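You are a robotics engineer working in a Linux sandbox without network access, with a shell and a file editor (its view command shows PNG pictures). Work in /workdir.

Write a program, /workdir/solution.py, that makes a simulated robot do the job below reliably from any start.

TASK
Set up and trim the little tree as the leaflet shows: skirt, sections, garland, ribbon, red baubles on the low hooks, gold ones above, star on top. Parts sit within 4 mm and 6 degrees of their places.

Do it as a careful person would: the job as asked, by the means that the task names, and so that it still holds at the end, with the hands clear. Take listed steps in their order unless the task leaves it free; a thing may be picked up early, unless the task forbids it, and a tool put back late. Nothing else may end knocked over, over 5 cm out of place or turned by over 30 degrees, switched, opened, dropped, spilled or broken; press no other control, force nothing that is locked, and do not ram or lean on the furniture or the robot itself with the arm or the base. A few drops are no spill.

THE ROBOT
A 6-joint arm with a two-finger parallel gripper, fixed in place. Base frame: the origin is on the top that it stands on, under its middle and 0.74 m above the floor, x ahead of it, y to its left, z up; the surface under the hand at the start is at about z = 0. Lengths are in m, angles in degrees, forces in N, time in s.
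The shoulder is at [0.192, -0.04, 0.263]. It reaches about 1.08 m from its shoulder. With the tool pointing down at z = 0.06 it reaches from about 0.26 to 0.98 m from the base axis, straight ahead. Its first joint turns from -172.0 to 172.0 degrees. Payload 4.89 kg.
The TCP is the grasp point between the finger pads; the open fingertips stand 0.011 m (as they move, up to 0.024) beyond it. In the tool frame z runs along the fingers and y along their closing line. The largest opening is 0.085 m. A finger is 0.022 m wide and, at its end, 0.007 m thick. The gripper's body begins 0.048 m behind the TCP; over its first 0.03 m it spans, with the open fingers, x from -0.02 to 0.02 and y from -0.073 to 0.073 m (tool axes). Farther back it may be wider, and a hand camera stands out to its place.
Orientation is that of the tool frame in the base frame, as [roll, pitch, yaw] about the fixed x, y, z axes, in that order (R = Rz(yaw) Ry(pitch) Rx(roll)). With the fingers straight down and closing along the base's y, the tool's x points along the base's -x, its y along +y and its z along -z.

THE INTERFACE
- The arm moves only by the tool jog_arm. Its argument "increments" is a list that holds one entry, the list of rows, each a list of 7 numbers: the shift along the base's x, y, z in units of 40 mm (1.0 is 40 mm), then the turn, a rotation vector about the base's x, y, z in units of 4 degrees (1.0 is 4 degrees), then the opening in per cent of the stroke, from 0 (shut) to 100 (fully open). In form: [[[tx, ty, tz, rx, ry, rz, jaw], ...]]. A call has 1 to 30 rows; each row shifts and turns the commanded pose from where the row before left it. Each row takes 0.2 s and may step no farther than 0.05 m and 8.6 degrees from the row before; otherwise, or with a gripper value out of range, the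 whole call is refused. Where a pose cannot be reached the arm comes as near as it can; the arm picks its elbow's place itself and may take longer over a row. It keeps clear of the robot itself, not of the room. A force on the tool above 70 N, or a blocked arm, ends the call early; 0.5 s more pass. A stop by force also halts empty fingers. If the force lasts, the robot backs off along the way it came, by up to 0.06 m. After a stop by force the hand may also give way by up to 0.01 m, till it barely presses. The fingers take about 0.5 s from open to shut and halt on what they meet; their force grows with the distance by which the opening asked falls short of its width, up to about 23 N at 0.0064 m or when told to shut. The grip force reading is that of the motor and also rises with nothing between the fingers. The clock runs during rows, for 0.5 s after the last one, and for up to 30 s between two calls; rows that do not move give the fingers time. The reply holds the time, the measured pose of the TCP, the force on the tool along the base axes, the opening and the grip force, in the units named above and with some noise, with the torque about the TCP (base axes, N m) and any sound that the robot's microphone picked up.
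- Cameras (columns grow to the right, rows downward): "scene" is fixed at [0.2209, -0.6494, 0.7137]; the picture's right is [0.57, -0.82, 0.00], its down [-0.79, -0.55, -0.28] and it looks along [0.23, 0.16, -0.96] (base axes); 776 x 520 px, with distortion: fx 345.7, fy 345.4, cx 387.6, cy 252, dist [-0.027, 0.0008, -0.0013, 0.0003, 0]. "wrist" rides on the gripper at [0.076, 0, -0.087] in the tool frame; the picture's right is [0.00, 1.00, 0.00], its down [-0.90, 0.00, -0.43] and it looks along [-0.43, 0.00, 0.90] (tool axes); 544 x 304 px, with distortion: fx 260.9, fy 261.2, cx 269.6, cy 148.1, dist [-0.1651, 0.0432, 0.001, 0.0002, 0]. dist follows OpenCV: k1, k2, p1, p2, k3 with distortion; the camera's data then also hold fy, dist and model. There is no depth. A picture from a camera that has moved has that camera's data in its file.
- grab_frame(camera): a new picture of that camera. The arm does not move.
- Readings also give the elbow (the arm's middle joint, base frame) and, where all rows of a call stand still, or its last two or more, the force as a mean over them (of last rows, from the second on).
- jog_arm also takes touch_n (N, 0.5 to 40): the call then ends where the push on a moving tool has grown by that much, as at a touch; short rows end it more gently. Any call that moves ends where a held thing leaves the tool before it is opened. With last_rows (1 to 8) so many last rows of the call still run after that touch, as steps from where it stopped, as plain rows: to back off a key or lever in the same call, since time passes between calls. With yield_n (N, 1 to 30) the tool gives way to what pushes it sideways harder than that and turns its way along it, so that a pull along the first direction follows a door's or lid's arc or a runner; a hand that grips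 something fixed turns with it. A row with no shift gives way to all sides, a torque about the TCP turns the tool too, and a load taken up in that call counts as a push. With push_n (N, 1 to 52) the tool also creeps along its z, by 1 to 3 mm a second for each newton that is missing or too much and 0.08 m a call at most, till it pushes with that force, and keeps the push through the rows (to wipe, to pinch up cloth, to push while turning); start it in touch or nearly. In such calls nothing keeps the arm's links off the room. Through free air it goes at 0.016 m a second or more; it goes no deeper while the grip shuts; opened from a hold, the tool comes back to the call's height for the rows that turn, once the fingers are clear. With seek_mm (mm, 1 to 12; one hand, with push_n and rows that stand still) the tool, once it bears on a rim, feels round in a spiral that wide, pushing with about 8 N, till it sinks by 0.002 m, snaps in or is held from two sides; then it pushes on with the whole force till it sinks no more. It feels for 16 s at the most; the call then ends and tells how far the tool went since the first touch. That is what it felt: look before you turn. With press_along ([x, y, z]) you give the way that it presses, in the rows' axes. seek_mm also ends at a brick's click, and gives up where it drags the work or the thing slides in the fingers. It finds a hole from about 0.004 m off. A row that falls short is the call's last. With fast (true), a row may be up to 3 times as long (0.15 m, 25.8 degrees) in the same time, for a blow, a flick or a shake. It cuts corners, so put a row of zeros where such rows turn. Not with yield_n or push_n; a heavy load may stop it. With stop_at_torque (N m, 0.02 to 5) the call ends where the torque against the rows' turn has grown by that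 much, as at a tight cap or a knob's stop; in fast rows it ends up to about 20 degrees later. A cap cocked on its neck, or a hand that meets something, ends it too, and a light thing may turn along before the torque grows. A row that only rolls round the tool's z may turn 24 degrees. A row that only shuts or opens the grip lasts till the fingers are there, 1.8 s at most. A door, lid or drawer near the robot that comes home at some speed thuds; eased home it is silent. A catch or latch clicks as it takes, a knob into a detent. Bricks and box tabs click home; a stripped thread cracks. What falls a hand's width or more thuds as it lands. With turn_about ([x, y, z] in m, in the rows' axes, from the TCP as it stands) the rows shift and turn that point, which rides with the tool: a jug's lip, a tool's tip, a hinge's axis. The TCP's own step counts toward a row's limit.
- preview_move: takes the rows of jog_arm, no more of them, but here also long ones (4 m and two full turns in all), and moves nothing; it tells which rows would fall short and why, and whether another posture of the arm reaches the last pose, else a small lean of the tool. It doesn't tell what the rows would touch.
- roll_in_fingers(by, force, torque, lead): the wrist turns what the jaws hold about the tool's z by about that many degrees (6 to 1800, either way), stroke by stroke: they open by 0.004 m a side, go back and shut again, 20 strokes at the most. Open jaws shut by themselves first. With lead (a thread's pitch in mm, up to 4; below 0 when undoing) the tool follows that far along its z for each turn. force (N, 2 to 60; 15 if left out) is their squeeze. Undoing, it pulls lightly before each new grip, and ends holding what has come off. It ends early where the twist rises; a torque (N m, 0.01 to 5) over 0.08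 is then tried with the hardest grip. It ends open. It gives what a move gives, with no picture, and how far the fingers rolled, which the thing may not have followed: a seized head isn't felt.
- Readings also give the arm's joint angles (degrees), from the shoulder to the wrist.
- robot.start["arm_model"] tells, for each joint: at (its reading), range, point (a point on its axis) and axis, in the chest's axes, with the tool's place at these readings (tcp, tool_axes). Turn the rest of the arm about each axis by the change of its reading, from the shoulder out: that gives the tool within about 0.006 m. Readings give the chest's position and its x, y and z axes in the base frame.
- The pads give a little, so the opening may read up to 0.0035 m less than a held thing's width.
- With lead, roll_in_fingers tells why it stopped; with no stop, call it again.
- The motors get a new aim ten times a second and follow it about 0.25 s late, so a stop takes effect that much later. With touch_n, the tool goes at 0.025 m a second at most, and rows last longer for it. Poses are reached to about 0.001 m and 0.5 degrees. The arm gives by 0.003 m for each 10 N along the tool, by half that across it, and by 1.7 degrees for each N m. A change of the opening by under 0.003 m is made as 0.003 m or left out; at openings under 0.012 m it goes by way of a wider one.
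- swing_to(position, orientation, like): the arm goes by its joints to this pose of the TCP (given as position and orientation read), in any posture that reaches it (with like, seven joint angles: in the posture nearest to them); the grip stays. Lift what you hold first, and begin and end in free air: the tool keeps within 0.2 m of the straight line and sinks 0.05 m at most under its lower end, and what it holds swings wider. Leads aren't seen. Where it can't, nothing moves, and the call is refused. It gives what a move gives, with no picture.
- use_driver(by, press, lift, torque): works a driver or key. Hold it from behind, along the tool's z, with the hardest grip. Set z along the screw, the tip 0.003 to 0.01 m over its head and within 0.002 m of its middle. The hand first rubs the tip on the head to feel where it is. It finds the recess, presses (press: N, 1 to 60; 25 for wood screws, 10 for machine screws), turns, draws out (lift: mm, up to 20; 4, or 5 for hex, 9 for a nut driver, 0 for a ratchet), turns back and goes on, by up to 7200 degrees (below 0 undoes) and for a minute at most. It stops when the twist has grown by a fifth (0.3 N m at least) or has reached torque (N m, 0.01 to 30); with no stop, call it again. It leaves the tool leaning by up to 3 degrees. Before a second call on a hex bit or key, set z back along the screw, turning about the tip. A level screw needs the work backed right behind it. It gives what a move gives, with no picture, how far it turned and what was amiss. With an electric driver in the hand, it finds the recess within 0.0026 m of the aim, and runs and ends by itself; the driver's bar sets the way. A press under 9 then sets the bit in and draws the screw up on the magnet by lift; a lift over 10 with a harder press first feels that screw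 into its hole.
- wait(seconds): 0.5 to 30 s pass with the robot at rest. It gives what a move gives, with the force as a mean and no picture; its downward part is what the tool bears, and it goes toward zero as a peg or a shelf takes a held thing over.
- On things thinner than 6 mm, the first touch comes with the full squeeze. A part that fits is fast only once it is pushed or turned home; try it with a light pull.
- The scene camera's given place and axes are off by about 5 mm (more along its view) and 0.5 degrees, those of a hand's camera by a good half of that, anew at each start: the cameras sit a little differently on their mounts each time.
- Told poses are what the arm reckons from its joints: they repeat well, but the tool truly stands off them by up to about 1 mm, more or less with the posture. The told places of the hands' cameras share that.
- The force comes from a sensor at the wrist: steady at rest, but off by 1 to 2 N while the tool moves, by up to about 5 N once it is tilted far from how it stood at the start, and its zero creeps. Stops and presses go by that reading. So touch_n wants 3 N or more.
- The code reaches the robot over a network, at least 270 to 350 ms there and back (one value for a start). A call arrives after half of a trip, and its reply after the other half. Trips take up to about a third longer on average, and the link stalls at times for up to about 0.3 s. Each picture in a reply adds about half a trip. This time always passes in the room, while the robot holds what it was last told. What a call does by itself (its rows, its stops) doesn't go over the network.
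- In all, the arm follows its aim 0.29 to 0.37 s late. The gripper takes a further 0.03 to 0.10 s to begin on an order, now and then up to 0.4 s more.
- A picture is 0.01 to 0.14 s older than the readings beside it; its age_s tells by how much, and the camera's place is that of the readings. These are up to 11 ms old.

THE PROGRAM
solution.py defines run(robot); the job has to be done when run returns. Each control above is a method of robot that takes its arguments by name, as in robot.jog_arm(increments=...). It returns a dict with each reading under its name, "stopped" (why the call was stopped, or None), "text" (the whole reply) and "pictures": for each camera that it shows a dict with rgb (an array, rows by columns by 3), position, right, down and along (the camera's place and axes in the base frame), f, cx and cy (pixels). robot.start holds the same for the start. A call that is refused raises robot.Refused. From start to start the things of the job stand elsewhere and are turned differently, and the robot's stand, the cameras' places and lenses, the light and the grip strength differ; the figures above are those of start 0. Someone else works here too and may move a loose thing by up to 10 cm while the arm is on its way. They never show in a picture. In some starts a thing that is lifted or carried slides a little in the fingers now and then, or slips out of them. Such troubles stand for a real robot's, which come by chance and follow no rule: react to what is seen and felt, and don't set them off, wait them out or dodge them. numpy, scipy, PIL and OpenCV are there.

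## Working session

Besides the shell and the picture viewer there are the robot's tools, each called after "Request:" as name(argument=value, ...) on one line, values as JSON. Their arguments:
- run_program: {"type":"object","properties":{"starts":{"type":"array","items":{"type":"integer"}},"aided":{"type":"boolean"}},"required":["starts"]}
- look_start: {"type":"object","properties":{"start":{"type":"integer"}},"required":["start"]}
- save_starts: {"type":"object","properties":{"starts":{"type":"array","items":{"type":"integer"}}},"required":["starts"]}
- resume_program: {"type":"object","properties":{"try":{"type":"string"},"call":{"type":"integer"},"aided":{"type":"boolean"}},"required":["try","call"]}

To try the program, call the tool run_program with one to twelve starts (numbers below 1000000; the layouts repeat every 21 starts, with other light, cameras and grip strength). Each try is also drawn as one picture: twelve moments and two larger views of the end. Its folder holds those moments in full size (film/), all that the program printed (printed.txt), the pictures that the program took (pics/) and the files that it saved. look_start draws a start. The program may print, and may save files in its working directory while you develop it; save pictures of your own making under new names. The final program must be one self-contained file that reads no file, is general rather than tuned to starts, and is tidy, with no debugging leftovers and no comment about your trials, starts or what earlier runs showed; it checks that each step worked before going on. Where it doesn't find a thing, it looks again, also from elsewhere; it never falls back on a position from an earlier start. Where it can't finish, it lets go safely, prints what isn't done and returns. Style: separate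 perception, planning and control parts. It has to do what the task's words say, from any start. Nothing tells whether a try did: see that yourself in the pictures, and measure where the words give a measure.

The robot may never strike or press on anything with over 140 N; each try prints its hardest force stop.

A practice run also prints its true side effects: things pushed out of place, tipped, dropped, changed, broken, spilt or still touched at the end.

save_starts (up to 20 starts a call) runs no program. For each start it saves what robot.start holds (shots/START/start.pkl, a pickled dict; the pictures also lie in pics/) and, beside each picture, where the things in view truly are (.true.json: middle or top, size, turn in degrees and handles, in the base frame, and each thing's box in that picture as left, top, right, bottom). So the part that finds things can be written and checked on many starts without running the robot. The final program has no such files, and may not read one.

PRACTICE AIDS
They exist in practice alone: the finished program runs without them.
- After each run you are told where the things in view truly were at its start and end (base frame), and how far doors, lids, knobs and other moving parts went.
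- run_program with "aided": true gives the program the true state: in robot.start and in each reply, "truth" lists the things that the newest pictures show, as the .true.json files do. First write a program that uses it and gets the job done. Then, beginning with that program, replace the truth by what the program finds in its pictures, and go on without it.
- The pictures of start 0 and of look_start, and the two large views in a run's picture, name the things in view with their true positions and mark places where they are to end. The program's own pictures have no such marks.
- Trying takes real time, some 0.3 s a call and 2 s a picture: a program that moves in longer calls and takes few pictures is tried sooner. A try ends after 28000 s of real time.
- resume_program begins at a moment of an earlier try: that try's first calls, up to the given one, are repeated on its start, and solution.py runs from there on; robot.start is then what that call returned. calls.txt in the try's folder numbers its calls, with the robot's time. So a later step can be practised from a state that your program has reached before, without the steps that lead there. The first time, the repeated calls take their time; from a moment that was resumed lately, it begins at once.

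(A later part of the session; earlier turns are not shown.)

```bash
cd /workdir && cat src/35_grips.py
```

```text
@dataclass(frozen=True, eq=False)
class Grip:
    hand: Frame        # in the frame of the part
    width: float
    opening: float     # before the grip
    release: float     # opening that lets it go
    cost: float
    sink: float = 0.0  # how far the loosened fingers have to slide down before they can open
    retreat: float = 0.06      # how far the hand then goes straight back

    @property
    def held(self):
        return self.hand.inverse()


def pinch(point, yaw, lean, width, depth=0.0, roll=0.0):
    """The hand with its fingertips this deep past a point."""
    hand = Frame(np.array(point, float), turn(roll * heading(yaw)) @ hand_turns(yaw, lean, 0.0))
    return hand.backed(fingertip(width) - depth)


def dip(lean):
    """How far the corner of a leaning fingertip lies below its middle."""
    return 0.011 * abs(np.sin(np.radians(lean)))


def trunk_grips(kind):
    lowest, width, leans = {"skirt": (0.029, 0.033, (0, 15, -15)), "large": (0.058, 0.019, (0, 15, 25, 35, -20)),
                            "middle": (0.0525, 0.019, (0, 15, 25, -20)), "small": (0.076, 0.010, (0, 20, -20))}[kind]
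    for lean, yaw in product(leans, np.arange(0.0, 360, 15)):
        yield Grip(pinch((lowest + dip(lean)) * UP, yaw, lean, width), width, width + 0.024, width + 0.018,
                   0.006 * abs(lean) + 0.1 * (lean < 0))


def ring_grips(kind):
    """By the wall, with the pads flat on it."""
    for lean, yaw, side in product((0, -15, 15, -25, 25, -35, 35, -45, 45), np.arange(0.0, 360, 15), (1, -1)):
        if kind == "garland":
            point = 0.064 * heading(yaw) + (0.002 + dip(lean)) * UP
            yield Grip(pinch(point, yaw + 90 * side, lean, 0.011), 0.011, 0.03, 0.021, 0.03 * abs(lean))
        else:
            up_wall = UP * np.cos(np.radians(RIBBON_SLOPE)) - heading(yaw) * np.sin(np.radians(RIBBON_SLOPE))
            point = 0.0508 * heading(yaw) + (0.0095 + dip(lean)) * up_wall - 0.00015 * lean * heading(yaw + 90 * side)
            yield Grip(pinch(point, yaw + 90 * side, lean, 0.004, roll=-side * RIBBON_SLOPE), 0.004, 0.015, 0.013, 0.006 * abs(lean))


def ball_grip(centre, yaw, lean, roll, cost):
    """By a bauble's ball, near the lower corner of the pads."""
    hand = pinch(centre, yaw, lean, 0.028, 0.004, roll)
    return Grip(hand.shifted(-0.004 * np.sign(lean) * hand.R[:, 0]), 0.028, 0.0345, 0.037, cost)


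def bauble_grips(kind):
    """With the loop between or beside the fingers. Those in which the camera sees the loop edge on cost most."""
    for lean, askew, side in product((26, 33, 41, 49, -26, -33, -41, -49, -57, -65), (0, -15, 15, -30, 30, -45, 45), (90, -90)):
        cost = 0.01 * abs(askew) + 0.004 * abs(abs(lean) - 35) + 0.3 * (lean < 0) + 0.4 * (-45 < lean < -30)
        yield ball_grip(BALL_RADIUS * UP, side + askew, lean, 0.0, cost)


def spare_grips(part):
    """More grips for a fallen star, or for a bauble: those are from above whichever way it lies, clear of its loop."""
    if part.kind == "star":
        return [star_front_grip(way * lean, side + askew)
                for lean, way, side, askew in product((68, 80, 94, 108, 122), (1, -1), (90, -90), (0, 12, -12, 24, -24))]
    leans = (0, 13, 20, 26, 33, 41, 49, 57, 65, 72)
    grips = [ball_grip(part.middle, yaw, lean, roll, 0.6 + 0.03 * abs(roll))
             for lean, yaw, roll in product(np.unique([leans, np.negative(leans)]), np.arange(0, 360, 7.5), (0, 8, -8))]
    rooms = part_clearance(part, placed_spheres(hand_spheres(grips[0].width), *stacked([grip.hand for grip in grips])))
    return [replace(grip, hand=part.frame.inverse() @ grip.hand) for grip, room in zip(grips, rooms) if room > -0.001]


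def star_front_grip(lean, side):
    """By the sleeve, under the points."""
    return Grip(pinch(0.0118 * UP, side, lean, 0.018, 0.003), 0.018, 0.026, 0.028, 1.5, sink=0.007, retreat=0.021)


def star_grips(kind):
    """By the sleeve: with a finger on each face of the star, or else from the front, under its points.

    Those in which the camera looks down the star's axis cost more.
    """
    for lean, askew, side in product((15, 30, 45, 55, 65, -15, -30, -45, -55, -65), (0, -12, 12, -20, 20), (0, 180)):
        if abs(askew) < 15 or abs(lean) > 50:
            yield Grip(pinch((0.006 + dip(lean)) * UP, side + askew, lean, 0.018), 0.018, 0.03, 0.026,
                       0.004 * abs(lean - 20) + 0.03 * abs(askew) + 0.3 * (-50 < lean < -20))
    for lean, side in product((-68, 68, -80, 80), (90, -90)):
        yield star_front_grip(lean, side)


@cache
def grips_for(kind):
    maker = ring_grips if kind in RINGS else bauble_grips if kind in BAUBLES else star_grips if kind == "star" else trunk_grips
    return list(maker(kind))


def threading_shifts(out):
    """Where a bauble passes, from its place on a hook that points out: its loop goes over the tip, inwards, and down."""
    return [along * out + up * UP for along, up in ((0.032, 0.0188), (0.016, 0.0188), (0, 0.0095), (0, 0.0015))]


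def hanging_entries(section, k):
    """Ways of a bauble on to a hook, one for each way round."""
    hung = hung_frame(section, k)
    return [[hung.shifted(shift) @ turned(spin(side)) for shift in threading_shifts(-hung.R[:, 1])] for side in (0, 180)]


def stacking_entries(kind, tree):
    """Ways of a part down the tree's axis, one for each turn that it may have there."""
    shape = KINDS[kind]
    above, rest = (0.075, 0.005 + 0.002 * (kind == "ribbon")) if kind in RINGS else (shape.sleeve + (0.035 if kind == "skirt" else 0.012), 0.0)
    yaws = np.arange(0, 360, 90 if shape.period >= 90 else 15)
    return [[tree @ upright((shape.seat + z) * UP, yaw) for z in (above, (above + rest) / 2, rest)] for yaw in yaws]


def resting_frames(kind, pockets, places):
    """A bauble or the star lying flat on these places of the table, and a bauble upright in these pockets."""
    flat = STAR_LYING if kind == "star" else BAUBLE_LYING
    frames = [upright(place, yaw) @ flat @ turned(spin(side)) for place, yaw, side in product(places, range(0, 360, 90), (0, 180))]
    return frames + [upright(pocket, yaw) for pocket, yaw in product(pockets, range(0, 360, 30)) if kind in BAUBLES]


def staging_frames(bauble, places):
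    """A bauble, tilted as it is now, on these places of the table with its loop pointing away from the robot."""
    lying = bauble.frame.shifted(BALL_RADIUS * UP - bauble.middle)
    return [upright(place, bearing(place - SHOULDER) - bearing(lying.R[:, 2]) + aside) @ lying
            for place, aside in product(places, (0, 45, -45))]


def pushing_ways(point, direction, run_up, obstacles):
    """Clear ways on which the side of the shut fingers comes down and then pushes along a direction up to a point."""
    for roll, side in product((0, 20, -20, 35, -35, 50, -50), (1, -1)):
        hand = hand_pose(point - 0.011 * direction, bearing(side * direction), 0.0, roll).backed(fingertip(0.0))
        start = hand.shifted(-run_up * direction)
        way = [start.backed(APPROACH), start.backed(APPROACH / 2), start, hand]
        if clearances(way[:-1], 0.0, obstacles).min() > 0.001:
            yield way


def risk(room):
    """What a clearance costs: nothing when it is ample, without limit when things overlap."""
    return np.where(room < -0.003, np.inf, 2 * np.exp(-np.maximum(room, -0.003) / 0.004) + np.exp(-np.abs(room) / 0.02))


def leaving_poses(part, hand):
    """The way on which the hand takes a part from where it rests."""
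    if part.hook is not None:
        return [hand.shifted(shift) for shift in threading_shifts(-heading(part.frame.yaw + 90))[-2::-1]]
    if part.kind in BAUBLES:
        return [hand.raised(0.009), hand.raised(0.009).backed(0.025)]
    return [hand.raised(0.008), hand.raised(0.03 if part.kind == "star" else 0.02)]


def placing_poses(entry, grip):
    """The hand's way in with a part, and its way out again."""
    hands = [frame @ grip.hand for frame in entry]
    return hands + [hands[-1].backed(grip.retreat * k / 3) for k in (1, 2, 3)]


def rooms(groups, gap, obstacles, spots=(), loads=None):
    """The least clearance in each of several equally long groups of hand poses.

    Column 0 is that from the obstacles; one more column follows for each of the parts in spots.
    """
    poses = [pose for group in groups for pose in group]
    columns = [clearances(poses, gap, obstacles)]
    if spots:
        hand = placed_spheres(hand_spheres(gap), *stacked(poses))
        columns += [part_clearance(spot, hand) for spot in spots]
    least = np.stack(columns, 1).reshape(len(groups), -1, len(columns)).min(1)
    if loads is not None:
        least = np.minimum(least, np.stack([obstacles.clearance(loads)] + [part_clearance(s, loads) for s in spots], 1))
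    return least


def taking_rooms(part, grips, obstacles, spots=()):
    """The rooms of the hand and of the lifted part for each grip. A bauble's loop needs room all along its way."""
    hands = [part.frame @ grip.hand for grip in grips]
    groups = [[hand.backed(APPROACH * k / 4) for k in range(5)] + leaving_poses(part, hand) for hand in hands]
    p, R = stacked([group[-1] @ grip.held for group, grip in zip(groups, grips)])
    loads = [placed_spheres(part_spheres(part.kind), p, R)]
    if part.kind in BAUBLES and part.hook is None:
        lifted = leaving_poses(part, part.frame)[0].p
        loads += [placed_spheres(np.array(part_extras(part.kind)), lifted + share * (p - lifted), R) for share in (0, 0.25, 0.5, 0.75)]
    return rooms(groups, grips[0].opening, obstacles, spots, np.concatenate(loads, 1))


def placing_costs(entries, grip, obstacles):
    return risk(rooms([placing_poses(entry, grip) for entry in entries], grip.release, obstacles)[:, 0])


def rank_entries(entries, grip, obstacles, hand):
    """Those entries that are clear, the roomiest and the nearest to the hand first."""
    costs = placing_costs(entries, grip, obstacles) + [0.1 * effort(hand, entry[0] @ grip.hand) for entry in entries]
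    return [entries[k] for k in np.argsort(costs) if np.isfinite(costs[k])]


def eased_entries(entries, grip, planned, obstacles):
    """Clear entries for a bauble that sits aslant in the hand. Where room is short, it goes on its hook aslant."""
    slant = Rotation.from_matrix(planned.hand.R @ grip.held.R).as_rotvec(degrees=True)
    top, ranked = upright((LOOP_Z + LOOP_RADIUS) * UP), []
    for share, entry in product((0.0, 0.3, 0.6, 1.0), entries):
        entry = [frame @ top @ turned(turn(share * slant)) @ top.inverse() for frame in entry]
        ranked.append((placing_costs([entry], grip, obstacles)[0] + 0.1 * share * np.linalg.norm(slant), entry))
    return [entry for cost, entry in sorted(ranked, key=lambda item: item[0]) if np.isfinite(cost)]


def rank_grips(part, grips, entries, obstacles, count):
    """The best grips for a part, each after its cost: the hand is clear both where it takes it and where it sets it."""
    costs = risk(taking_rooms(part, grips, obstacles)[:, 0]) + [grip.cost for grip in grips] if grips else []
    ranked = []
    for k in np.argsort(costs):
        if np.isinf(costs[k]) or (len(ranked) >= count and costs[k] > ranked[count - 1][0]):
            break
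        cost = costs[k] + placing_costs(entries, grips[k], obstacles).min()
        if np.isfinite(cost):
            ranked = sorted(ranked + [(cost, grips[k])], key=lambda item: item[0])
    return ranked[:count]


EASY_COST, SHIFTING_COST = 3.3, 7.0        # of a grip with room to spare, and of setting a bauble down elsewhere first


def hanging_grips(part, entries, obstacles):
    """The grips with which a bauble is better hung at once than set down elsewhere first."""
    ranked = rank_grips(part, grips_for(part.kind), entries, obstacles, 10)
    if not ranked or ranked[0][0] > EASY_COST:
        ranked += rank_grips(part, spare_grips(part), entries, obstacles, 10)
    return [grip for cost, grip in ranked if cost < SHIFTING_COST]


def resting_entries(part, pockets, places, entries, obstacles):
    """Ever wider choices of ways to set a bauble or the star down.

    First come those after which it is easiest to take for one of its entries; the last only bring it into the open.
    """
    grips, frames = grips_for(part.kind), resting_frames(part.kind, pockets, places)
    later = np.array([grip.cost + placing_costs(entries, grip, obstacles).min() for grip in grips])
    grips, later = list(compress(grips, later <= later.min() + 3.0)), later[later <= later.min() + 3.0]
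    costs = np.array([np.min(later + risk(taking_rooms(replace(part, frame=frame), grips, obstacles)[:, 0])) for frame in frames])
    choices = [list(compress(frames, costs < costs.min() + slack)) for slack in (1.0, 4.0)]
    if part.kind in BAUBLES:
        choices.append(staging_frames(part, places))
    return [[[frame.raised(0.03), frame.raised(0.002)] for frame in choice] for choice in choices if choice]


def plan_hanging(baubles, section, hooks, obstacles):
    """The choices of bauble and hook to go on with, each after the cost of hanging them all.

    The obstacles leave these baubles out.
    """
    grips = grips_for(baubles[0].kind)
    entries = [hanging_entries(section, k) for k in hooks]
    spots = baubles + [Part("", baubles[0].kind, pair[0][-1]) for pair in entries]
    taking = [taking_rooms(bauble, grips, obstacles, spots) for bauble in baubles]
    hanging = [rooms([placing_poses(pair[int(grip.hand.R[1, 2] < 0)], grip) for grip in grips], grips[0].release, obstacles, spots,
                     np.array([[(*frame(BALL_RADIUS * UP), BALL_RADIUS) for frame in pair[0]]])) for pair in entries]
    own = np.array([grip.cost for grip in grips])
    suits_lying = np.array([abs(hand_angles(grip.hand)[1]) > 40 for grip in grips])

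    @cache
    def options(left, free):
        found = []
        for b, h in product(left, free):
            present = [0] + [1 + k for k in left - {b}] + [1 + len(baubles) + k for k in range(len(hooks)) if k not in free]
            placing = own + risk(hanging[h][:, present].min(1))
            at_once = np.min(placing + risk(taking[b][:, present].min(1)))
            by_shifting = SHIFTING_COST + min(placing[suits_lying].min(), placing.min() + 4.0, 50.0)
            later = options(left - {b}, free - {h})
            found.append((min(at_once, by_shifting) + (0.99 * later[0][0] if later else 0), b, h))
        return sorted(found)

    return [(cost, baubles[b], hooks[h]) for cost, b, h in options(frozenset(range(len(baubles))), frozenset(range(len(hooks))))]


def trimming_cost(tree, trinkets, tray, leaflet):
    """How hard it will be to hang all baubles on the tree if it stands and is turned like this."""
    built = {kind: Part(kind, kind, tree.raised(KINDS[kind].seat)) for kind in ("skirt",) + SECTIONS + RINGS}
    total = 0.0
    for kind, waiting in (("red", ("gold", "star")), ("gold", ("star",))):
        others = list(built.values()) + [part for part in trinkets if part.kind in waiting]
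        if kind == "gold":
            others += [Part("", "red", hung_frame(built["large"], k)) for k in range(4)]
        baubles = [part for part in trinkets if part.kind == kind]
        total += plan_hanging(baubles, built[TIER[kind]], range(4), Obstacles(others, tray, leaflet))[0][0]
    return total
```

```bash
cd /workdir && cat src/50_worker.py
```

```text
class Worker:
    """Moves the hand among the things of the scene, looks at them, and takes and carries them."""

    def __init__(self, robot):
        self.arm = Arm(robot)
        self.scene = Scene()
        self.camera = Camera()
        self.ground = 0.0      # nothing is planned below this height
        self.carried = None    # the part in the hand
        self.planned = self.grip = None    # how it was to be gripped, and how it is
        self.origin = None     # where it rested before
        self.spent = set()     # pairs of part and grip that have failed

    # --- Moving ---

    def obstacles(self, *without):
        parts = [part for part in self.scene.parts.values() if part is not self.carried and part not in without]
        return Obstacles(parts, self.scene.tray, self.scene.leaflet, self.ground)

    @property
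    def load(self):
        return self.carried and load_spheres(self.carried.kind, self.grip.held)

    def check_hold(self):
        """Raises a failure if the carried part has left the fingers."""
        part = self.carried
        if part and self.arm.gap < EMPTY_GAP:
            part.frame, part.astray, self.carried = upright((self.arm.pose @ self.grip.held).p * [1, 1, 0]), True, None
            raise Failure(f"the {part.name} slipped out of the fingers")

    @property
    def gap(self):
        """The widest that the fingers will be on the next move."""
        return self.arm.gap if self.carried else max(self.arm.gap, self.arm.opening)

    def pace(self, way):
        """The length of the rows along a way. They are short where there is little room, since the arm cuts corners."""
        room = clearances(way, self.gap, self.obstacles(), self.load)
        return np.clip(1.6 * ndimage.minimum_filter1d(room, 3), 0.005, 0.04)

    def go(self, way, step=None):
        """Runs along a way through free air, and checks that the hand and its load have arrived."""
        arm = self.arm
        arrived = arm.follow(way, step or self.pace(way))
        if not arrived or np.linalg.norm(arm.pose.p - way[-1].p) > 0.0012:
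            arm.rest()
        arm.reckon()
        self.check_hold()
        if not arrived or np.linalg.norm(arm.pose.p - way[-1].p) > 0.003:
            raise Failure("the hand was held up on its way")

    def feel(self, pose, force, step=0.0015):
        """Creeps to a pose. If it meets something, tells how far short of the pose the hand is then."""
        met = self.arm.feel(pose, force, step)
        self.check_hold()
        short = float(np.linalg.norm(self.arm.pose.p - pose.p))
        return short if met or short > 0.003 else 0.0

    def way_to(self, goal, then=()):
        """A clear way that the robot agrees to, with the poses that are to follow it; None if there is none."""
        ways = clear_ways(self.arm.pose, goal, self.gap, self.obstacles(), self.load)
        return next((way for way in islice(ways, 5) if self.arm.can_follow(way, then)), None)

    def withdraw(self):
        """Takes the hand a little away from whatever it is near."""
        self.arm.reckon()
        ways = withdrawing_ways(self.arm.pose, self.arm.gap, self.obstacles(), self.load)
        if way := next(filter(self.arm.can_follow, ways), None):
            self.feel(way[-1], 10, 0.005)
            self.arm.reckon()

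    def push(self, point, direction, distance):
        """Pushes a light thing, by about this distance, with the side of the shut fingers till they are at the point."""
        self.arm.opening = 0.0
        for stroke in pushing_ways(point, direction, distance + 0.008, self.obstacles()):
            way = self.way_to(stroke[0], stroke[1:])
            if way:
                self.go(way)
                if not self.feel(stroke[-2], 5, 0.003):
                    self.feel(stroke[-1], 6, 0.0007)
                return self.go(stroke[-2::-1], 0.006)
        raise Failure("there is no room to push")

    # --- Looking ---

    def look(self):
        return View(self.arm.picture(), self.arm.pose, self.arm.gap, self.camera)

    def look_from(self, poses):
        way = next(filter(None, map(self.way_to, poses[:24:3])), None)
        if way is None:
            raise Failure("there is no place to look from")
        self.go(way)
        return self.look()

    def look_at(self, target, distance, yaw=0.0, lean=FROM_ABOVE, keep_yaw=False):
        loose_yaw = None if keep_yaw else self.arm.pose.yaw
        return self.look_from(viewing_poses(np.array(target), distance, yaw, lean, self.obstacles(), loose_yaw))

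    def look_round(self, part, distance, count):
        """Slanting views of a loose part from different sides."""
        poses, views = slanting_poses(part.middle, distance, self.arm.pose.yaw, self.obstacles(), self.obstacles(part)), []
        while len(views) < count:
            views.append(self.look_from(poses))
            poses = [pose for pose in poses if np.linalg.norm(pose(CAMERA_AT) - views[-1].eye.p) > 0.6 * distance]
        return views

    def overview(self, yaw, x=0.33):
        return [self.look_at([x, y, 0], 0.48, yaw, -10, True) for y in (-0.8, -0.45, -0.1)]

    def survey(self):
        """Finds the leaflet and the kit from high up, and calibrates the camera on the stand."""
        scene, stand = self.scene, self.scene.parts["stand"]
        self.go([self.arm.pose.raised(max(0.0, 0.37 - self.arm.pose.p[2]))])
        self.ground = LEAFLET_HEIGHT * np.cos(np.radians(LEAFLET_LEAN)) - 0.02
        for yaw, x in ((180, 0.33), (90, 0.25), (-90, 0.4)):
            views = self.overview(yaw, x)
            if scene.spot_kit(views):
                break
        for sideways in ((-0.55, -0.75), (-0.9, -0.7, -0.5), (-0.6, -0.4, -0.2)):
            scene.leaflet = scene.leaflet or find_leaflet([self.look_at([0.05, y, 0.08], 0.5, 0, 15, True) for y in sideways])
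        if scene.leaflet is None or any(part.frame is None for part in scene.parts.values()):
            raise Failure("the leaflet or some of the kit is not to be seen")
        self.ground = 0.0
        for _ in range(3):
            close = [self.look_at(stand.frame.p, 0.25, yaw, 0, True) for yaw in (0, 90, 180, -120)]
            if calibrate([(stand, close)] + [(part, views) for part in scene.of_kind("skirt", "garland")]) > LEAST_SHARE["stand"]:
                stand.fitted = True
                scene.spot_kit(views)
                return
            self.locate(stand)
        raise Failure("the stand cannot be measured")

    def locate(self, part):
        """Measures a loose part from close by. Where it is no longer in its place, it is sought further afield."""
        for _ in range(4):
            before = part.middle
            if not self.sight(part):
                self.search(part)
            elif np.linalg.norm(part.middle - before) < 0.02:
                return
        raise Failure(f"the {part.name} cannot be made out")

    def sight(self, part):
        """Looks for a loose part about where it was. Tells whether it was found."""
        scene, before = self.scene, part.middle
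        distance = 0.19 if part.kind in TRINKETS else 0.2 + 1.1 * part.shape.radius
        if part.seat is not None:
            if not scene.spot_tray([self.look_at(scene.tray.p, 0.26)], scene.tray.p, 0.13):
                return False
            if not part.astray or np.linalg.norm(part.middle - before) > 0.005:
                return True
        elif not part.astray:
            if part.kind in TRINKETS or scene.spot_level(part, [self.look_at(part.frame.p, distance)], before, 0.13):
                return True
        views = self.look_round(part, distance, 3)
        if part.seat is not None and scene.refine(part, views):
            return True
        part.seat = None
        return scene.spot_fallen(part, views, before, 0.13, closely=True)

    def search(self, part):
        """Seeks a loose part, or the tray that it is in: round its last place, under the tree and all over the table."""
        scene, foot = self.scene, self.scene.parts["stand"].frame.p

        def spot(views, *where):
            return scene.spot_tray(views, *where) if part.seat is not None else scene.spot_fallen(part, views, *where)

        if spot(self.look_round(part, 0.38, 2), part.middle, 0.25):
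            return
        for yaw in range(0, 360, 90) if part.kind in TRINKETS else ():
            if spot([self.look_at(foot + 0.08 * heading(yaw), 0.3, yaw + side, 30) for side in (-25, 25)], foot, 0.25):
                return
        if not any(spot(self.overview(yaw), *EVERYWHERE) for yaw in (180, 90)):
            raise Failure(f"the {part.name} is not to be found")

    # --- Handling ---

    def choose_grip(self, part, grips, entries):
        """A grip with which the part can be taken, carried and set in its place, and the way to it; None if there is none."""
        obstacles = self.obstacles(part)
        grips = [grip for grip in grips if (part, grip) not in self.spent] or grips
        for _, grip in rank_grips(part, grips, entries, obstacles, 10):
            hand = part.frame @ grip.hand
            taking = [hand] + leaving_poses(part, hand)
            self.arm.opening = grip.opening
            way = self.way_to(hand.backed(APPROACH), taking)
            for entry in rank_entries(entries, grip, obstacles, hand)[:3 * bool(way)]:
                placing = placing_poses(entry, grip)
                carrying = next(clear_ways(taking[-1], placing[0], grip.width, obstacles, load_spheres(part.kind, grip.held)), None)
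                if carrying and self.arm.can_follow(way + taking + carrying, placing):
                    return grip, way
        return None

    def take(self, part, choice):
        """Grips a part, lifts it and measures how it sits in the hand."""
        if choice is None:
            raise Failure(f"there is no way to grip the {part.name}")
        arm, (grip, way) = self.arm, choice
        try:
            self.go(way)
            short = self.close_on(part, grip)
        except Failure:
            part.astray = True
            self.spent.add((part, grip))
            raise
        self.carried, self.origin = part, part.frame
        self.planned, self.grip = grip, replace(grip, hand=grip.hand.backed(short))
        leaving = leaving_poses(part, arm.aim)
        part.seat, part.hook, part.fitted = None, None, False
        self.go(leaving, 0.006)
        self.gauge()

    def close_on(self, part, grip):
        """Looks once more, goes in and shuts the fingers. Tells how far short of the planned grip they are."""
        if not self.scene.refine(part, [self.look()]):
            raise Failure(f"the {part.name} is not where it was")
        hand = part.frame @ grip.hand
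        if self.feel(hand.backed(0.02), 5, 0.004) or (short := self.feel(hand, 5)) > 0.005:
            raise Failure(f"the hand met something on its way to the {part.name}")
        self.arm.grip(0)
        if abs(self.arm.gap - grip.width) > 0.003 or self.arm.gap < EMPTY_GAP:
            self.arm.grip(grip.opening)
            raise Failure(f"the fingers missed the {part.name}")
        return short

    def gauge(self):
        """Measures how the carried part sits in the hand."""
        part = self.carried
        if abs(self.arm.gap - self.grip.width) > 0.006:
            raise Failure(f"the {part.name} has shifted in the fingers")
        fix = measure_held(self.look(), part.kind, self.grip.held)
        if convincing(fix, part.kind):
            self.grip = replace(self.grip, hand=fix.frame.inverse())

    def hand_for(self, frame):
        return frame @ self.grip.hand

    def carry(self, entries):
        """Carries the part to the start of the first of these entries that can be reached."""
        for entry in entries[:6]:
            placing = placing_poses(entry, self.grip)
            if way := self.way_to(placing[0], placing[1:]):
                self.go(way)
                return entry
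        raise Failure(f"there is no way to carry the {self.carried.name}")

    def bring(self, ranked_entries):
        """Carries the part to an entry that is still clear once it is known how the part sits in the hand there."""
        for _ in range(3):
            entry = self.carry(ranked_entries())
            self.gauge()
            placing = placing_poses(entry, self.grip)
            if clearances(placing, self.grip.release, self.obstacles()).min() > -0.005 and self.arm.can_follow(placing):
                return entry
        raise Failure(f"there is no room to set the {self.carried.name} in")

    def fetch(self, part, choice, entries):
        """Takes a part and brings it to the best of these entries."""
        self.take(part, choice)
        return self.bring(lambda: rank_entries(entries, self.grip, self.obstacles(), self.arm.pose))

    def let_go(self, sink=0.0):
        """Opens the fingers and draws them back. With sink, they first loosen and let the part slide that far down."""
        part, arm = self.carried, self.arm
        self.check_hold()
        part.frame, part.astray, self.carried = arm.pose @ self.grip.held, True, None
        if sink:
            arm.grip(self.grip.width + 0.003)
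            self.feel(arm.aim.raised(-sink), 5)
        arm.grip(self.grip.release)
        try:
            self.go([arm.aim.backed(self.grip.retreat)], 0.008)
        except Failure:
            self.withdraw()

    def put_back(self):
        """Sets the carried part down where it was taken or, if there is no way there, under the hand."""
        above = self.origin.raised(0.03)
        way = self.way_to(self.hand_for(above)) or self.way_to(above @ self.planned.hand)
        if way:
            self.go(way)
        self.feel(self.arm.pose.raised(-self.arm.pose.p[2]), 5)
        self.let_go()
```

```bash
cd /workdir && cat src/55_job.py; cat dev/x.py dev/sum.sh dev/drop.py dev/mk.sh dev/ed.py; cat /tmp/t7.py
```

```text
class Job(Worker):
    """The steps of the leaflet."""
    ORDER = ("stand", "skirt", "large", "garland", "middle", "ribbon", "small", "red", "gold", "star")
    RING_SLACK = 0.002         # a ring that lies further off the trunk's axis is pushed to the middle
    HOOK_SLACK = 2.5           # a section that is turned by less counts as not turned
    ANGLE_SLACK = 4.5          # a bauble that leans further, or a star that is turned further, is put on again

    def __init__(self, robot):
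        super().__init__(robot)
        self.tried = Counter()     # how often each pair of bauble and hook has been taken up

    @property
    def tree(self):
        """The foot of the tree, turned like the large section."""
        return upright(self.scene.parts["stand"].frame.p * [1, 1, 0], self.scene.parts["large"].frame.yaw)

    def next_kind(self):
        return next((kind for kind in self.ORDER if not all(part.fitted for part in self.scene.of_kind(kind))), None)

    def build(self):
        """Works through the steps, taking each up again after a trouble."""
        tries, troubled = Counter(), False
        while kind := self.next_kind():
            tries[kind] += 1
            if tries[kind] > 4 + 3 * len(self.scene.of_kind(kind)):
                raise Failure("the same step keeps failing")
            try:
                if troubled:
                    self.free_hand()
                    self.check_tree()
                self.fit(kind)
                troubled = False
            except Failure as trouble:
                print(f"Trouble: {trouble}.")
                troubled = True

    def fit(self, kind):
        part = self.scene.of_kind(kind)[0]
        if kind == "stand":
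            self.survey()
        elif kind in BAUBLES:
            self.hang(kind)
        elif kind in RINGS:
            self.lay_ring(part)
        elif kind == "star":
            self.align_hooks()
            self.check_baubles()
            self.crown(part)
        else:
            self.stack(part)

    def free_hand(self):
        self.withdraw()
        if self.carried:
            self.put_back()

    def stand_back(self):
        """Leaves the hand empty and well clear of the tree."""
        with suppress(Failure):
            self.free_hand()
        if self.scene.parts["stand"].fitted:
            with suppress(Failure):
                self.look_at(self.tree(0.2 * UP), 0.45, 90, 20)

    # --- Checks ---

    def check_tree(self):
        """Takes note if the tree has been moved."""
        for _ in range(2 * self.scene.parts["stand"].fitted):
            if not self.scene.spot_tree([self.look_at(self.tree.p, 0.36, yaw, 25, True) for yaw in (0, 180)]):
                return

    def check_place(self, part, view=None):
        """Makes sure that a part is in its place on the tree, in a view at hand or else from several sides."""
        part.fitted = (view is not None and self.scene.confirm(part, view)) or any(
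            self.scene.confirm(part, self.look_at(*stance)) for stance in checking_views(part, self.tree.p))
        if not part.fitted:
            part.astray, part.hook = True, None
            raise Failure(f"the {part.name} is not in its place")

    def check_bauble(self, part):
        """Makes sure that a bauble hangs on its hook, which may have turned with its section. Tells how far it leans."""
        section = self.scene.parts[TIER[part.kind]]
        view = self.look_at(*checking_views(part, self.tree.p)[0])
        part.fitted = self.scene.confirm(part, view)
        if not part.fitted:
            self.measure_hooks(part.hook, section)
            view = self.look_at(*checking_views(part, self.tree.p)[0])
            self.check_place(part, view)
        return measure_lean(view, part.kind, hung_frame(section, part.hook))

    def check_baubles(self):
        for part in sorted(self.scene.of_kind(*BAUBLES), key=lambda part: bearing(part.frame.p - self.tree.p)):
            self.check_bauble(part)

    def measure_hooks(self, hook, *sections):
        """Measures how sections on the tree are turned, looking at a hook of the first one. A turn is checked by a new look."""
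        for _ in range(3):
            notch, outward = hook_notch(sections[0], hook)
            view, before = self.look_at(notch, 0.22, bearing(outward), 5), [section.frame.yaw for section in sections]
            for section in sections:
                self.check_place(section, view)
                for part in self.scene.hung_on(section):
                    part.frame = hung_frame(section, part.hook)
            if all(abs(wrap(section.frame.yaw - yaw)) < self.HOOK_SLACK for section, yaw in zip(sections, before)):
                return

    # --- Steps ---

    def bring_to_tree(self, part):
        scene, tree = self.scene, self.tree
        self.locate(part)
        if part.kind == "large":
            tree = min((upright(tree.p, yaw) for yaw in np.arange(0, 90, 10.0)),
                       key=lambda tree: trimming_cost(tree, scene.of_kind(*TRINKETS), scene.tray, scene.leaflet))
        if part.frame.on_table:
            scene.places.append(part.frame.p)
        grips, entries = grips_for(part.kind), stacking_entries(part.kind, tree)
        choice = self.choose_grip(part, grips, entries)
        if choice is None and part.kind == "star":
            self.shift(part, entries)
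            self.locate(part)
            choice = self.choose_grip(part, grips, entries)
        return self.fetch(part, choice, entries)

    def stack(self, part):
        """Slides a part on to the peg of the one below. Where it meets the peg's top, it is measured anew and tried aside."""
        entry, hover = self.bring_to_tree(part), part.shape.sleeve + 0.004
        self.go([self.hand_for(entry[0])], 0.005)
        for shift in [*np.zeros((2, 3)), *(0.004 * heading(np.arange(0, 360, 60)))]:
            seated = self.hand_for(entry[-1]).shifted(shift)
            self.go([seated.raised(hover)], 0.005)
            short = self.feel(seated.raised(-0.012), 12) - 0.012
            if -0.0055 < short < 0.013:
                break
            self.go([Frame(self.arm.pose.p + (hover - short) * UP, seated.R)], 0.005)
            if short < 0:
                raise Failure(f"there is nothing under the {part.name}")
            self.gauge()
        else:
            raise Failure(f"the {part.name} does not slide home")
        self.let_go(self.grip.sink + short * (short > 0.003))
        part.frame = upright(self.tree(part.shape.seat * UP), part.frame.yaw)
        self.check_place(part)

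    def crown(self, star):
        """Sets the star on top, in line with the hooks."""
        for _ in range(3):
            self.stack(star)
            if abs(wrap(star.frame.yaw - self.tree.yaw, 90)) < self.ANGLE_SLACK:
                return

    def lay_ring(self, part):
        """Lays a ring round the trunk, and pushes it to the middle if it has settled aside."""
        entry = self.bring_to_tree(part)
        seated = self.hand_for(entry[-1])
        self.go([self.hand_for(entry[0]), seated.raised(0.01)], 0.01)
        self.feel(seated, 4)
        self.let_go()
        part.frame = upright(self.tree(part.shape.seat * UP), part.frame.yaw)
        radius, height = RING_RIM[part.kind]
        off = self.ring_offset(part)
        for _ in range(3):
            if np.linalg.norm(off) > self.RING_SLACK:
                self.push(self.tree.p + radius * unit(off) + (part.shape.seat + height) * UP, -unit(off), np.linalg.norm(off))
                off = self.ring_offset(part)
        if np.linalg.norm(off) > 0.0035:
            raise Failure(f"the {part.name} does not stay in the middle")
        part.fitted = True

    def ring_offset(self, part):
        """How far a ring lies off the tree's axis, as seen from opposite sides."""
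        for yaws in ((0, 180), (90, -90)):
            views = [self.look_at(part.frame.p, 0.16 + part.shape.radius, yaw, 0, True) for yaw in yaws]
            if self.scene.confirm(part, *views):
                return (part.middle - self.tree.p) * [1, 1, 0]
        part.astray = True
        raise Failure(f"the {part.name} is not in its place")

    def hang(self, kind):
        """Hangs one more bauble of a kind, straight. One that cannot be taken the right way is first set down elsewhere."""
        scene, section = self.scene, self.scene.parts[TIER[kind]]
        loose = [part for part in scene.of_kind(kind) if not part.fitted]
        for part in loose:
            if part.hook is not None:
                return self.check_bauble(part)
            if part.astray:
                self.locate(part)
        free = [k for k in range(4) if k not in [part.hook for part in scene.hung_on(section)]]
        _, part, hook = min(plan_hanging(loose, section, free, self.obstacles(*loose)),
                            key=lambda option: option[0] + 1.5 * self.tried[option[1:]])
        self.tried[part, hook] += 1
        self.measure_hooks(hook, section)
        self.locate(part)
        entries = hanging_entries(section, hook)
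        choice = self.choose_grip(part, hanging_grips(part, entries, self.obstacles(part)), entries)
        if choice is None:
            return self.shift(part, entries)
        for _ in range(3):
            self.take(part, choice)
            self.hook_on(section, hook)
            choice = abs(self.check_bauble(part)) > self.ANGLE_SLACK and self.choose_grip(part, grips_for(kind), entries)
            if not choice:
                return

    def hook_on(self, section, hook):
        """Puts the carried bauble on a hook."""
        part = self.carried
        entry = self.bring(lambda: eased_entries(hanging_entries(section, hook), self.grip, self.planned, self.obstacles()))
        threading = [self.hand_for(frame) for frame in entry]
        try:
            self.go(threading, 0.004)
            self.let_go()
        finally:
            if self.carried:
                self.go(threading[1::-1], 0.004)
            else:
                part.frame, part.hook = hung_frame(section, hook), hook

    def shift(self, part, entries):
        """Sets a bauble or the star down where it can be taken for one of these entries."""
        scene = self.scene
        pockets = [scene.tray(pocket) for pocket in free_pockets([other for other in scene.in_pockets if other is not part])]
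        for rests in resting_entries(part, pockets, scene.places, entries, self.obstacles(part)):
            if choice := self.choose_grip(part, spare_grips(part), rests):
                break
        else:
            raise Failure(f"there is no way to grip the {part.name}")
        rest = self.fetch(part, choice, rests)
        self.go([self.hand_for(rest[0])], 0.005)
        self.feel(self.hand_for(rest[-1].raised(-0.008)), 4)
        self.let_go()

    def align_hooks(self):
        """Turns the middle section by one of its hooks till these stand over those of the large one."""
        large, middle = self.scene.parts["large"], self.scene.parts["middle"]
        for pushes in range(4):
            hook = round((45 - middle.frame.yaw) / 90) % 4
            self.measure_hooks(hook, middle, large)
            off = wrap(middle.frame.yaw - large.frame.yaw, 90)
            if abs(off) < self.HOOK_SLACK or pushes == 3:
                return
            yaw = middle.frame.yaw + 90 * hook - off
            radius, direction = middle.shape.hook + 0.012, heading(yaw - 90 * np.sign(off))
            self.push(middle.frame.p + radius * heading(yaw) + 0.005 * UP - 0.0013 * direction, direction, radius * np.radians(abs(off)))


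def run(robot):
    job = Job(robot)
    try:
        job.build()
    except Failure as trouble:
        print(f"Giving up: {trouble}.")
    job.stand_back()
    undone = [part.name for part in job.scene.parts.values() if not part.fitted]
    print("Not in place: " + ", ".join(undone) + "." if undone else "The tree is set up and trimmed.")

# ---- dev instrumentation ----
import pickle, sys, time, traceback
_log=open('log.txt','w')
def log(*a): _log.write(' '.join(map(str,a))+'\n'); _log.flush()
_print=print
def print(*a): log('PRINT',*a); _print(*a)
np.set_printoptions(precision=4,suppress=True,linewidth=220)
ZC={'large':0.0465,'middle':0.0435,'small':0.0495,'garland':0.005,'red':0.028,'gold':0.028,'skirt':0.022,'ribbon':0.009,'star':0.039,'stand':0.047}
class D: n=0; job=None; truth=[]; seen={}; final={}
def _err(kind,frame):
    if kind=='fallen star': kind='star'
    if kind in ('ball','loop') and D.truth:
        c=frame(0.028*UP); t=min([t for t in D.truth if 'mini' in t['name']] or D.truth,key=lambda t:np.linalg.norm(t['centre']-c))
        return 'err %.0f %.0f %.0f tilt %.0f/%.0f'%(*(1000*(c-t['centre'])),frame.tilt,t['tilt'])
    if kind not in ZC or not D.truth: return ''
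    c=frame(ZC[kind]*UP); T=sorted([t for t in D.truth if kind in t['name'].split()],key=lambda t:np.linalg.norm(t['centre']-c))
    if not T: return 'unseen'
    t=T[0]; return 'err %.0f %.0f %.0f y%.0f tilt %.0f/%.0f'%(*(1000*(c-t['centre'])),wrap(frame.yaw-t['yaw'],KINDS[kind].period or 1e-9),frame.tilt,t['tilt'])
def _picture(self):
    r=self.robot.grab_frame(camera='wrist'); d=dict(r['pictures']['wrist']); l=self.reading; j=D.job
    st=[f.name for f in traceback.extract_stack() if f.name not in ('_picture','look','look_at','look_from','look_round','<listcomp>','<genexpr>','<lambda>','wrapped')][-2:]
    D.truth=r.get('truth') or []
    d.update(truth=D.truth,tcp=l['position'],ori=l['orientation'],gap=l['finger_gap'],held=(j.grip.held.p,j.grip.held.R) if j.carried else None,carried=j.carried and j.carried.name,
        mount=(j.camera.mount.p,j.camera.mount.R),white=j.camera.white,tray=j.scene.tray and (j.scene.tray.p,j.scene.tray.R),
        parts={n:(p.kind,p.frame and p.frame.p,p.frame and p.frame.R,p.fitted) for n,p in j.scene.parts.items()})
    D.n+=1; tag=f'p{D.n:03d}_{D.cur}_'+'_'.join(st); pickle.dump(d,open(tag+'.pkl','wb')); log('  #',tag,'t',l['t'],'hand',np.round(self.pose.p,3),np.round(hand_angles(self.pose)))
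    for t in D.truth:
        if 'bauble' in t['name']: continue
        o=D.seen.get(t['name']); c=np.array([*t['centre'],t['yaw']]); D.seen[t['name']]=c
        if o is not None and (np.linalg.norm((o-c)[:3])>0.0025 or abs(wrap((o-c)[3]))>2.5) and D.cur not in t['name']: log('   !! MOVED',tag,t['name'],np.round((c-o)*[1e3,1e3,1e3,1]),t.get('tilt'))
    for t in D.truth:
        if 'bauble' in t['name'] and t['centre'][2]>0.045 and D.cur in ('star','final'): D.final[(t['name'],round(t['centre'][0],2),round(t['centre'][1],2))]=t['tilt']
    return r['pictures']['wrist']
Arm.picture=_picture; D.cur='survey'
def _wrap(owner,name,after=None,before=None):
    f=owner[name] if isinstance(owner,dict) else getattr(owner,name)
    def wrapped(*a,**k):
        if before: before(*a,**k)
        r=f(*a,**k)
        if after: after(r,*a,**k)
        return r
    if isinstance(owner,dict): owner[name]=wrapped
    else: setattr(owner,name,wrapped)
G=globals()
def _conv(r,fix,kind):
    if fix is None: log('     fix',kind,'None'); return
    key=(id(fix),fix.hits)
    if D.__dict__.get('last')==key: return
    D.last=key; inhand=D.job.carried is not None and D.job.carried.kind==kind
    f=D.job.arm.pose@fix.frame if inhand else fix.frame
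    ch=''
    if inhand: d=D.job.grip.hand@fix.frame; ch='change %s %s'%(np.round(1000*d.p,1),np.round(Rotation.from_matrix(d.R).as_rotvec(degrees=True),1))
    log('     fix',kind,'OK' if r else '!!NO','%.2f/%.0f'%(fix.share,fix.sought),np.round(f.p,4),'yaw %.1f tilt %.1f'%(f.yaw,f.tilt),_err(kind,f),ch)
_wrap(G,'convincing',_conv)
_wrap(G,'calibrate',lambda r,s:log('mount',D.job.camera.mount.p,Rotation.from_matrix(D.job.camera.mount.R).as_rotvec(degrees=True),'share %.2f'%r,_err('stand',s[0][0].frame)))
_wrap(G,'find_leaflet',lambda r,v:log('leaflet',r and (r.p,r.yaw)))
_wrap(G,'measure_hanging',lambda r,v,k,h:log('     hung %.2f'%r.share,np.round(1000*(h.inverse()@r.frame)([0,0,0.014])-[0,0,14],1),'lat %.1f'%np.degrees((h.inverse()@r.frame).R[0,2]),_err(k,r.frame)))
def _cur(name): D.cur=name.split()[0]; log('==',name,'t',D.job.arm.reading['t'],'cpu %.0f'%time.process_time())
_wrap(Job,'fit',before=lambda s,k:_cur(k)); _wrap(Job,'stand_back',before=lambda s:_cur('final')); _wrap(Job,'shift',before=lambda s,p,e:log('NOTE shift',p.name))
_wrap(Job,'ring_offset',lambda r,s,p:log('   ring off',np.round(1000*r,1)))
_wrap(Worker,'push',before=lambda s,p,d,l:log('NOTE push',D.cur,'%.1f'%(1000*l)))
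_wrap(Worker,'check_hold',before=lambda s:s.carried and s.arm.gap<EMPTY_GAP and log('NOTE slip at',s.arm.pose.p,'from',s.origin.p))
_wrap(Worker,'choose_grip',lambda r,s,p,*a:log('   grip',p.name,'None') if r is None else log('   grip',p.name,np.round(hand_angles(r[0].hand)),'world',np.round(hand_angles(p.frame@r[0].hand))))
def _jog(r,s,poses,**o):
    l=s.reading
    if not r or o: log('     jog',o,'t',l['t'],l['position'],'left',np.round(1000*(poses[-1].p-s.pose.p),1),'F',l['wrist_force'],'gap',l['finger_gap'],str(l['stopped'])[:70])
_wrap(Arm,'jog',_jog)
_wrap(Arm,'can_follow',lambda r,s,p,*a: r or log('     !! preview refused',np.round(p[-1].p,3)))
_wrap(Job,'__init__',lambda r,s,robot:setattr(D,'job',s))
_run=run
def run(robot):
    try: _run(robot)
    except Exception: log(traceback.format_exc()); raise
    finally: log('FINAL bauble tilts',list(D.final.values())); log('END t',D.job.arm.reading['t'],'cpu %.0f'%time.process_time())
_wrap(G,'measure_lean',lambda r,v,k,h:log('NOTE lean' if abs(r)>3 else '     lean','%.1f'%r,_err(k,h)))
_wrap(Arm,'grip',lambda r,s,o: o==0 and log('     shut to',s.gap))
#!/bin/bash
# compact log summary
for d in "$@"; do echo "## $d"; grep -E "PRINT|NOTE|!!|Error|line [0-9]+|END|hanging|FINAL" $d/log.txt | sed -e 's/  */ /g' | cut -c1-150; done
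# ---- dev: injected drops ----
class DR: todo=None; rng=None
def _bring_drop(s,entries):
    if DR.rng is None:
        DR.rng=np.random.default_rng(int(abs(s.scene.parts['stand'].frame.p[0]*1e7))); DR.todo=DROPS(DR.rng); log('NOTE drops',DR.todo)
    k=s.carried.kind
    if k not in DR.todo or not entries or (k in BAUBLES and DR.rng.random()<0.4 and sum(p.fitted for p in s.scene.of_kind(k))<3): return
    DR.todo.remove(k); way=s.way_to(placing_poses(entries[0],s.grip)[0])
    if not way: return
    f=DR.rng.uniform(*SPAN); s.go(way[:1+int(f*(len(way)-1))]); log('NOTE drop',s.carried.name,'%.2f'%f,(s.arm.pose@s.grip.held).p,'tree',s.tree.p[:2])
    s.arm.grip(s.arm.gap+0.015); s.arm.rest(); s.arm.grip(0); s.check_hold()
_wrap(Worker,'bring',before=_bring_drop)
#!/bin/bash
cd /workdir; cat src/*.py "$@" > solution.py; python3 -m py_compile solution.py
def sub(p,a,b):
    p='/workdir/src/'+[f for f in __import__('os').listdir('/workdir/src') if f.startswith(p)][0]
    s=open(p).read(); assert s.count(a)==1,(p,a,s.count(a)); open(p,'w').write(s.replace(a,b))
exec(open('/workdir/dev/pl.py').read())
for run in sorted(glob.glob('/workdir/runs/03[89]*')):
    s=run[-11:]
    for kind in ('garland','ribbon'):
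        last=None; ax=None; s+='\n   '+kind
        for f in sorted(glob.glob(run+'/p*.pkl')):
            T=pickle.load(open(f,'rb'))['truth']
            a=[t for t in T if t['name'].startswith('middle' if kind=='ribbon' else 'large')]; r=[t for t in T if kind in t['name']]
            if a and r and r[0]['centre'][2]>0.1 and r[0]['centre'][2]<0.19 and 'gauge' not in f:
                c=np.round(1000*(np.array(r[0]['centre'])-a[0]['centre']))[:2].astype(int).tolist()+[r[0]['tilt']]
                if abs(c[0])<20 and (last is None or np.abs(np.subtract(c,last)).max()>1): s+=' %s%s'%(f.split('/')[-1][1:8],c); last=c
    print(s)
```

```bash
cd /workdir && cp -r src /tmp/src_040 && dev/mk.sh dev/x.py && wc -l solution.py && df -h /workdir /tmp | cat && nproc
```

```text
2334 solution.py
Filesystem      Size  Used Avail Use% Mounted on
/dev/vda        252G  8.7G   73G  11% /
/dev/vda        252G  8.7G   73G  11% /
2
```

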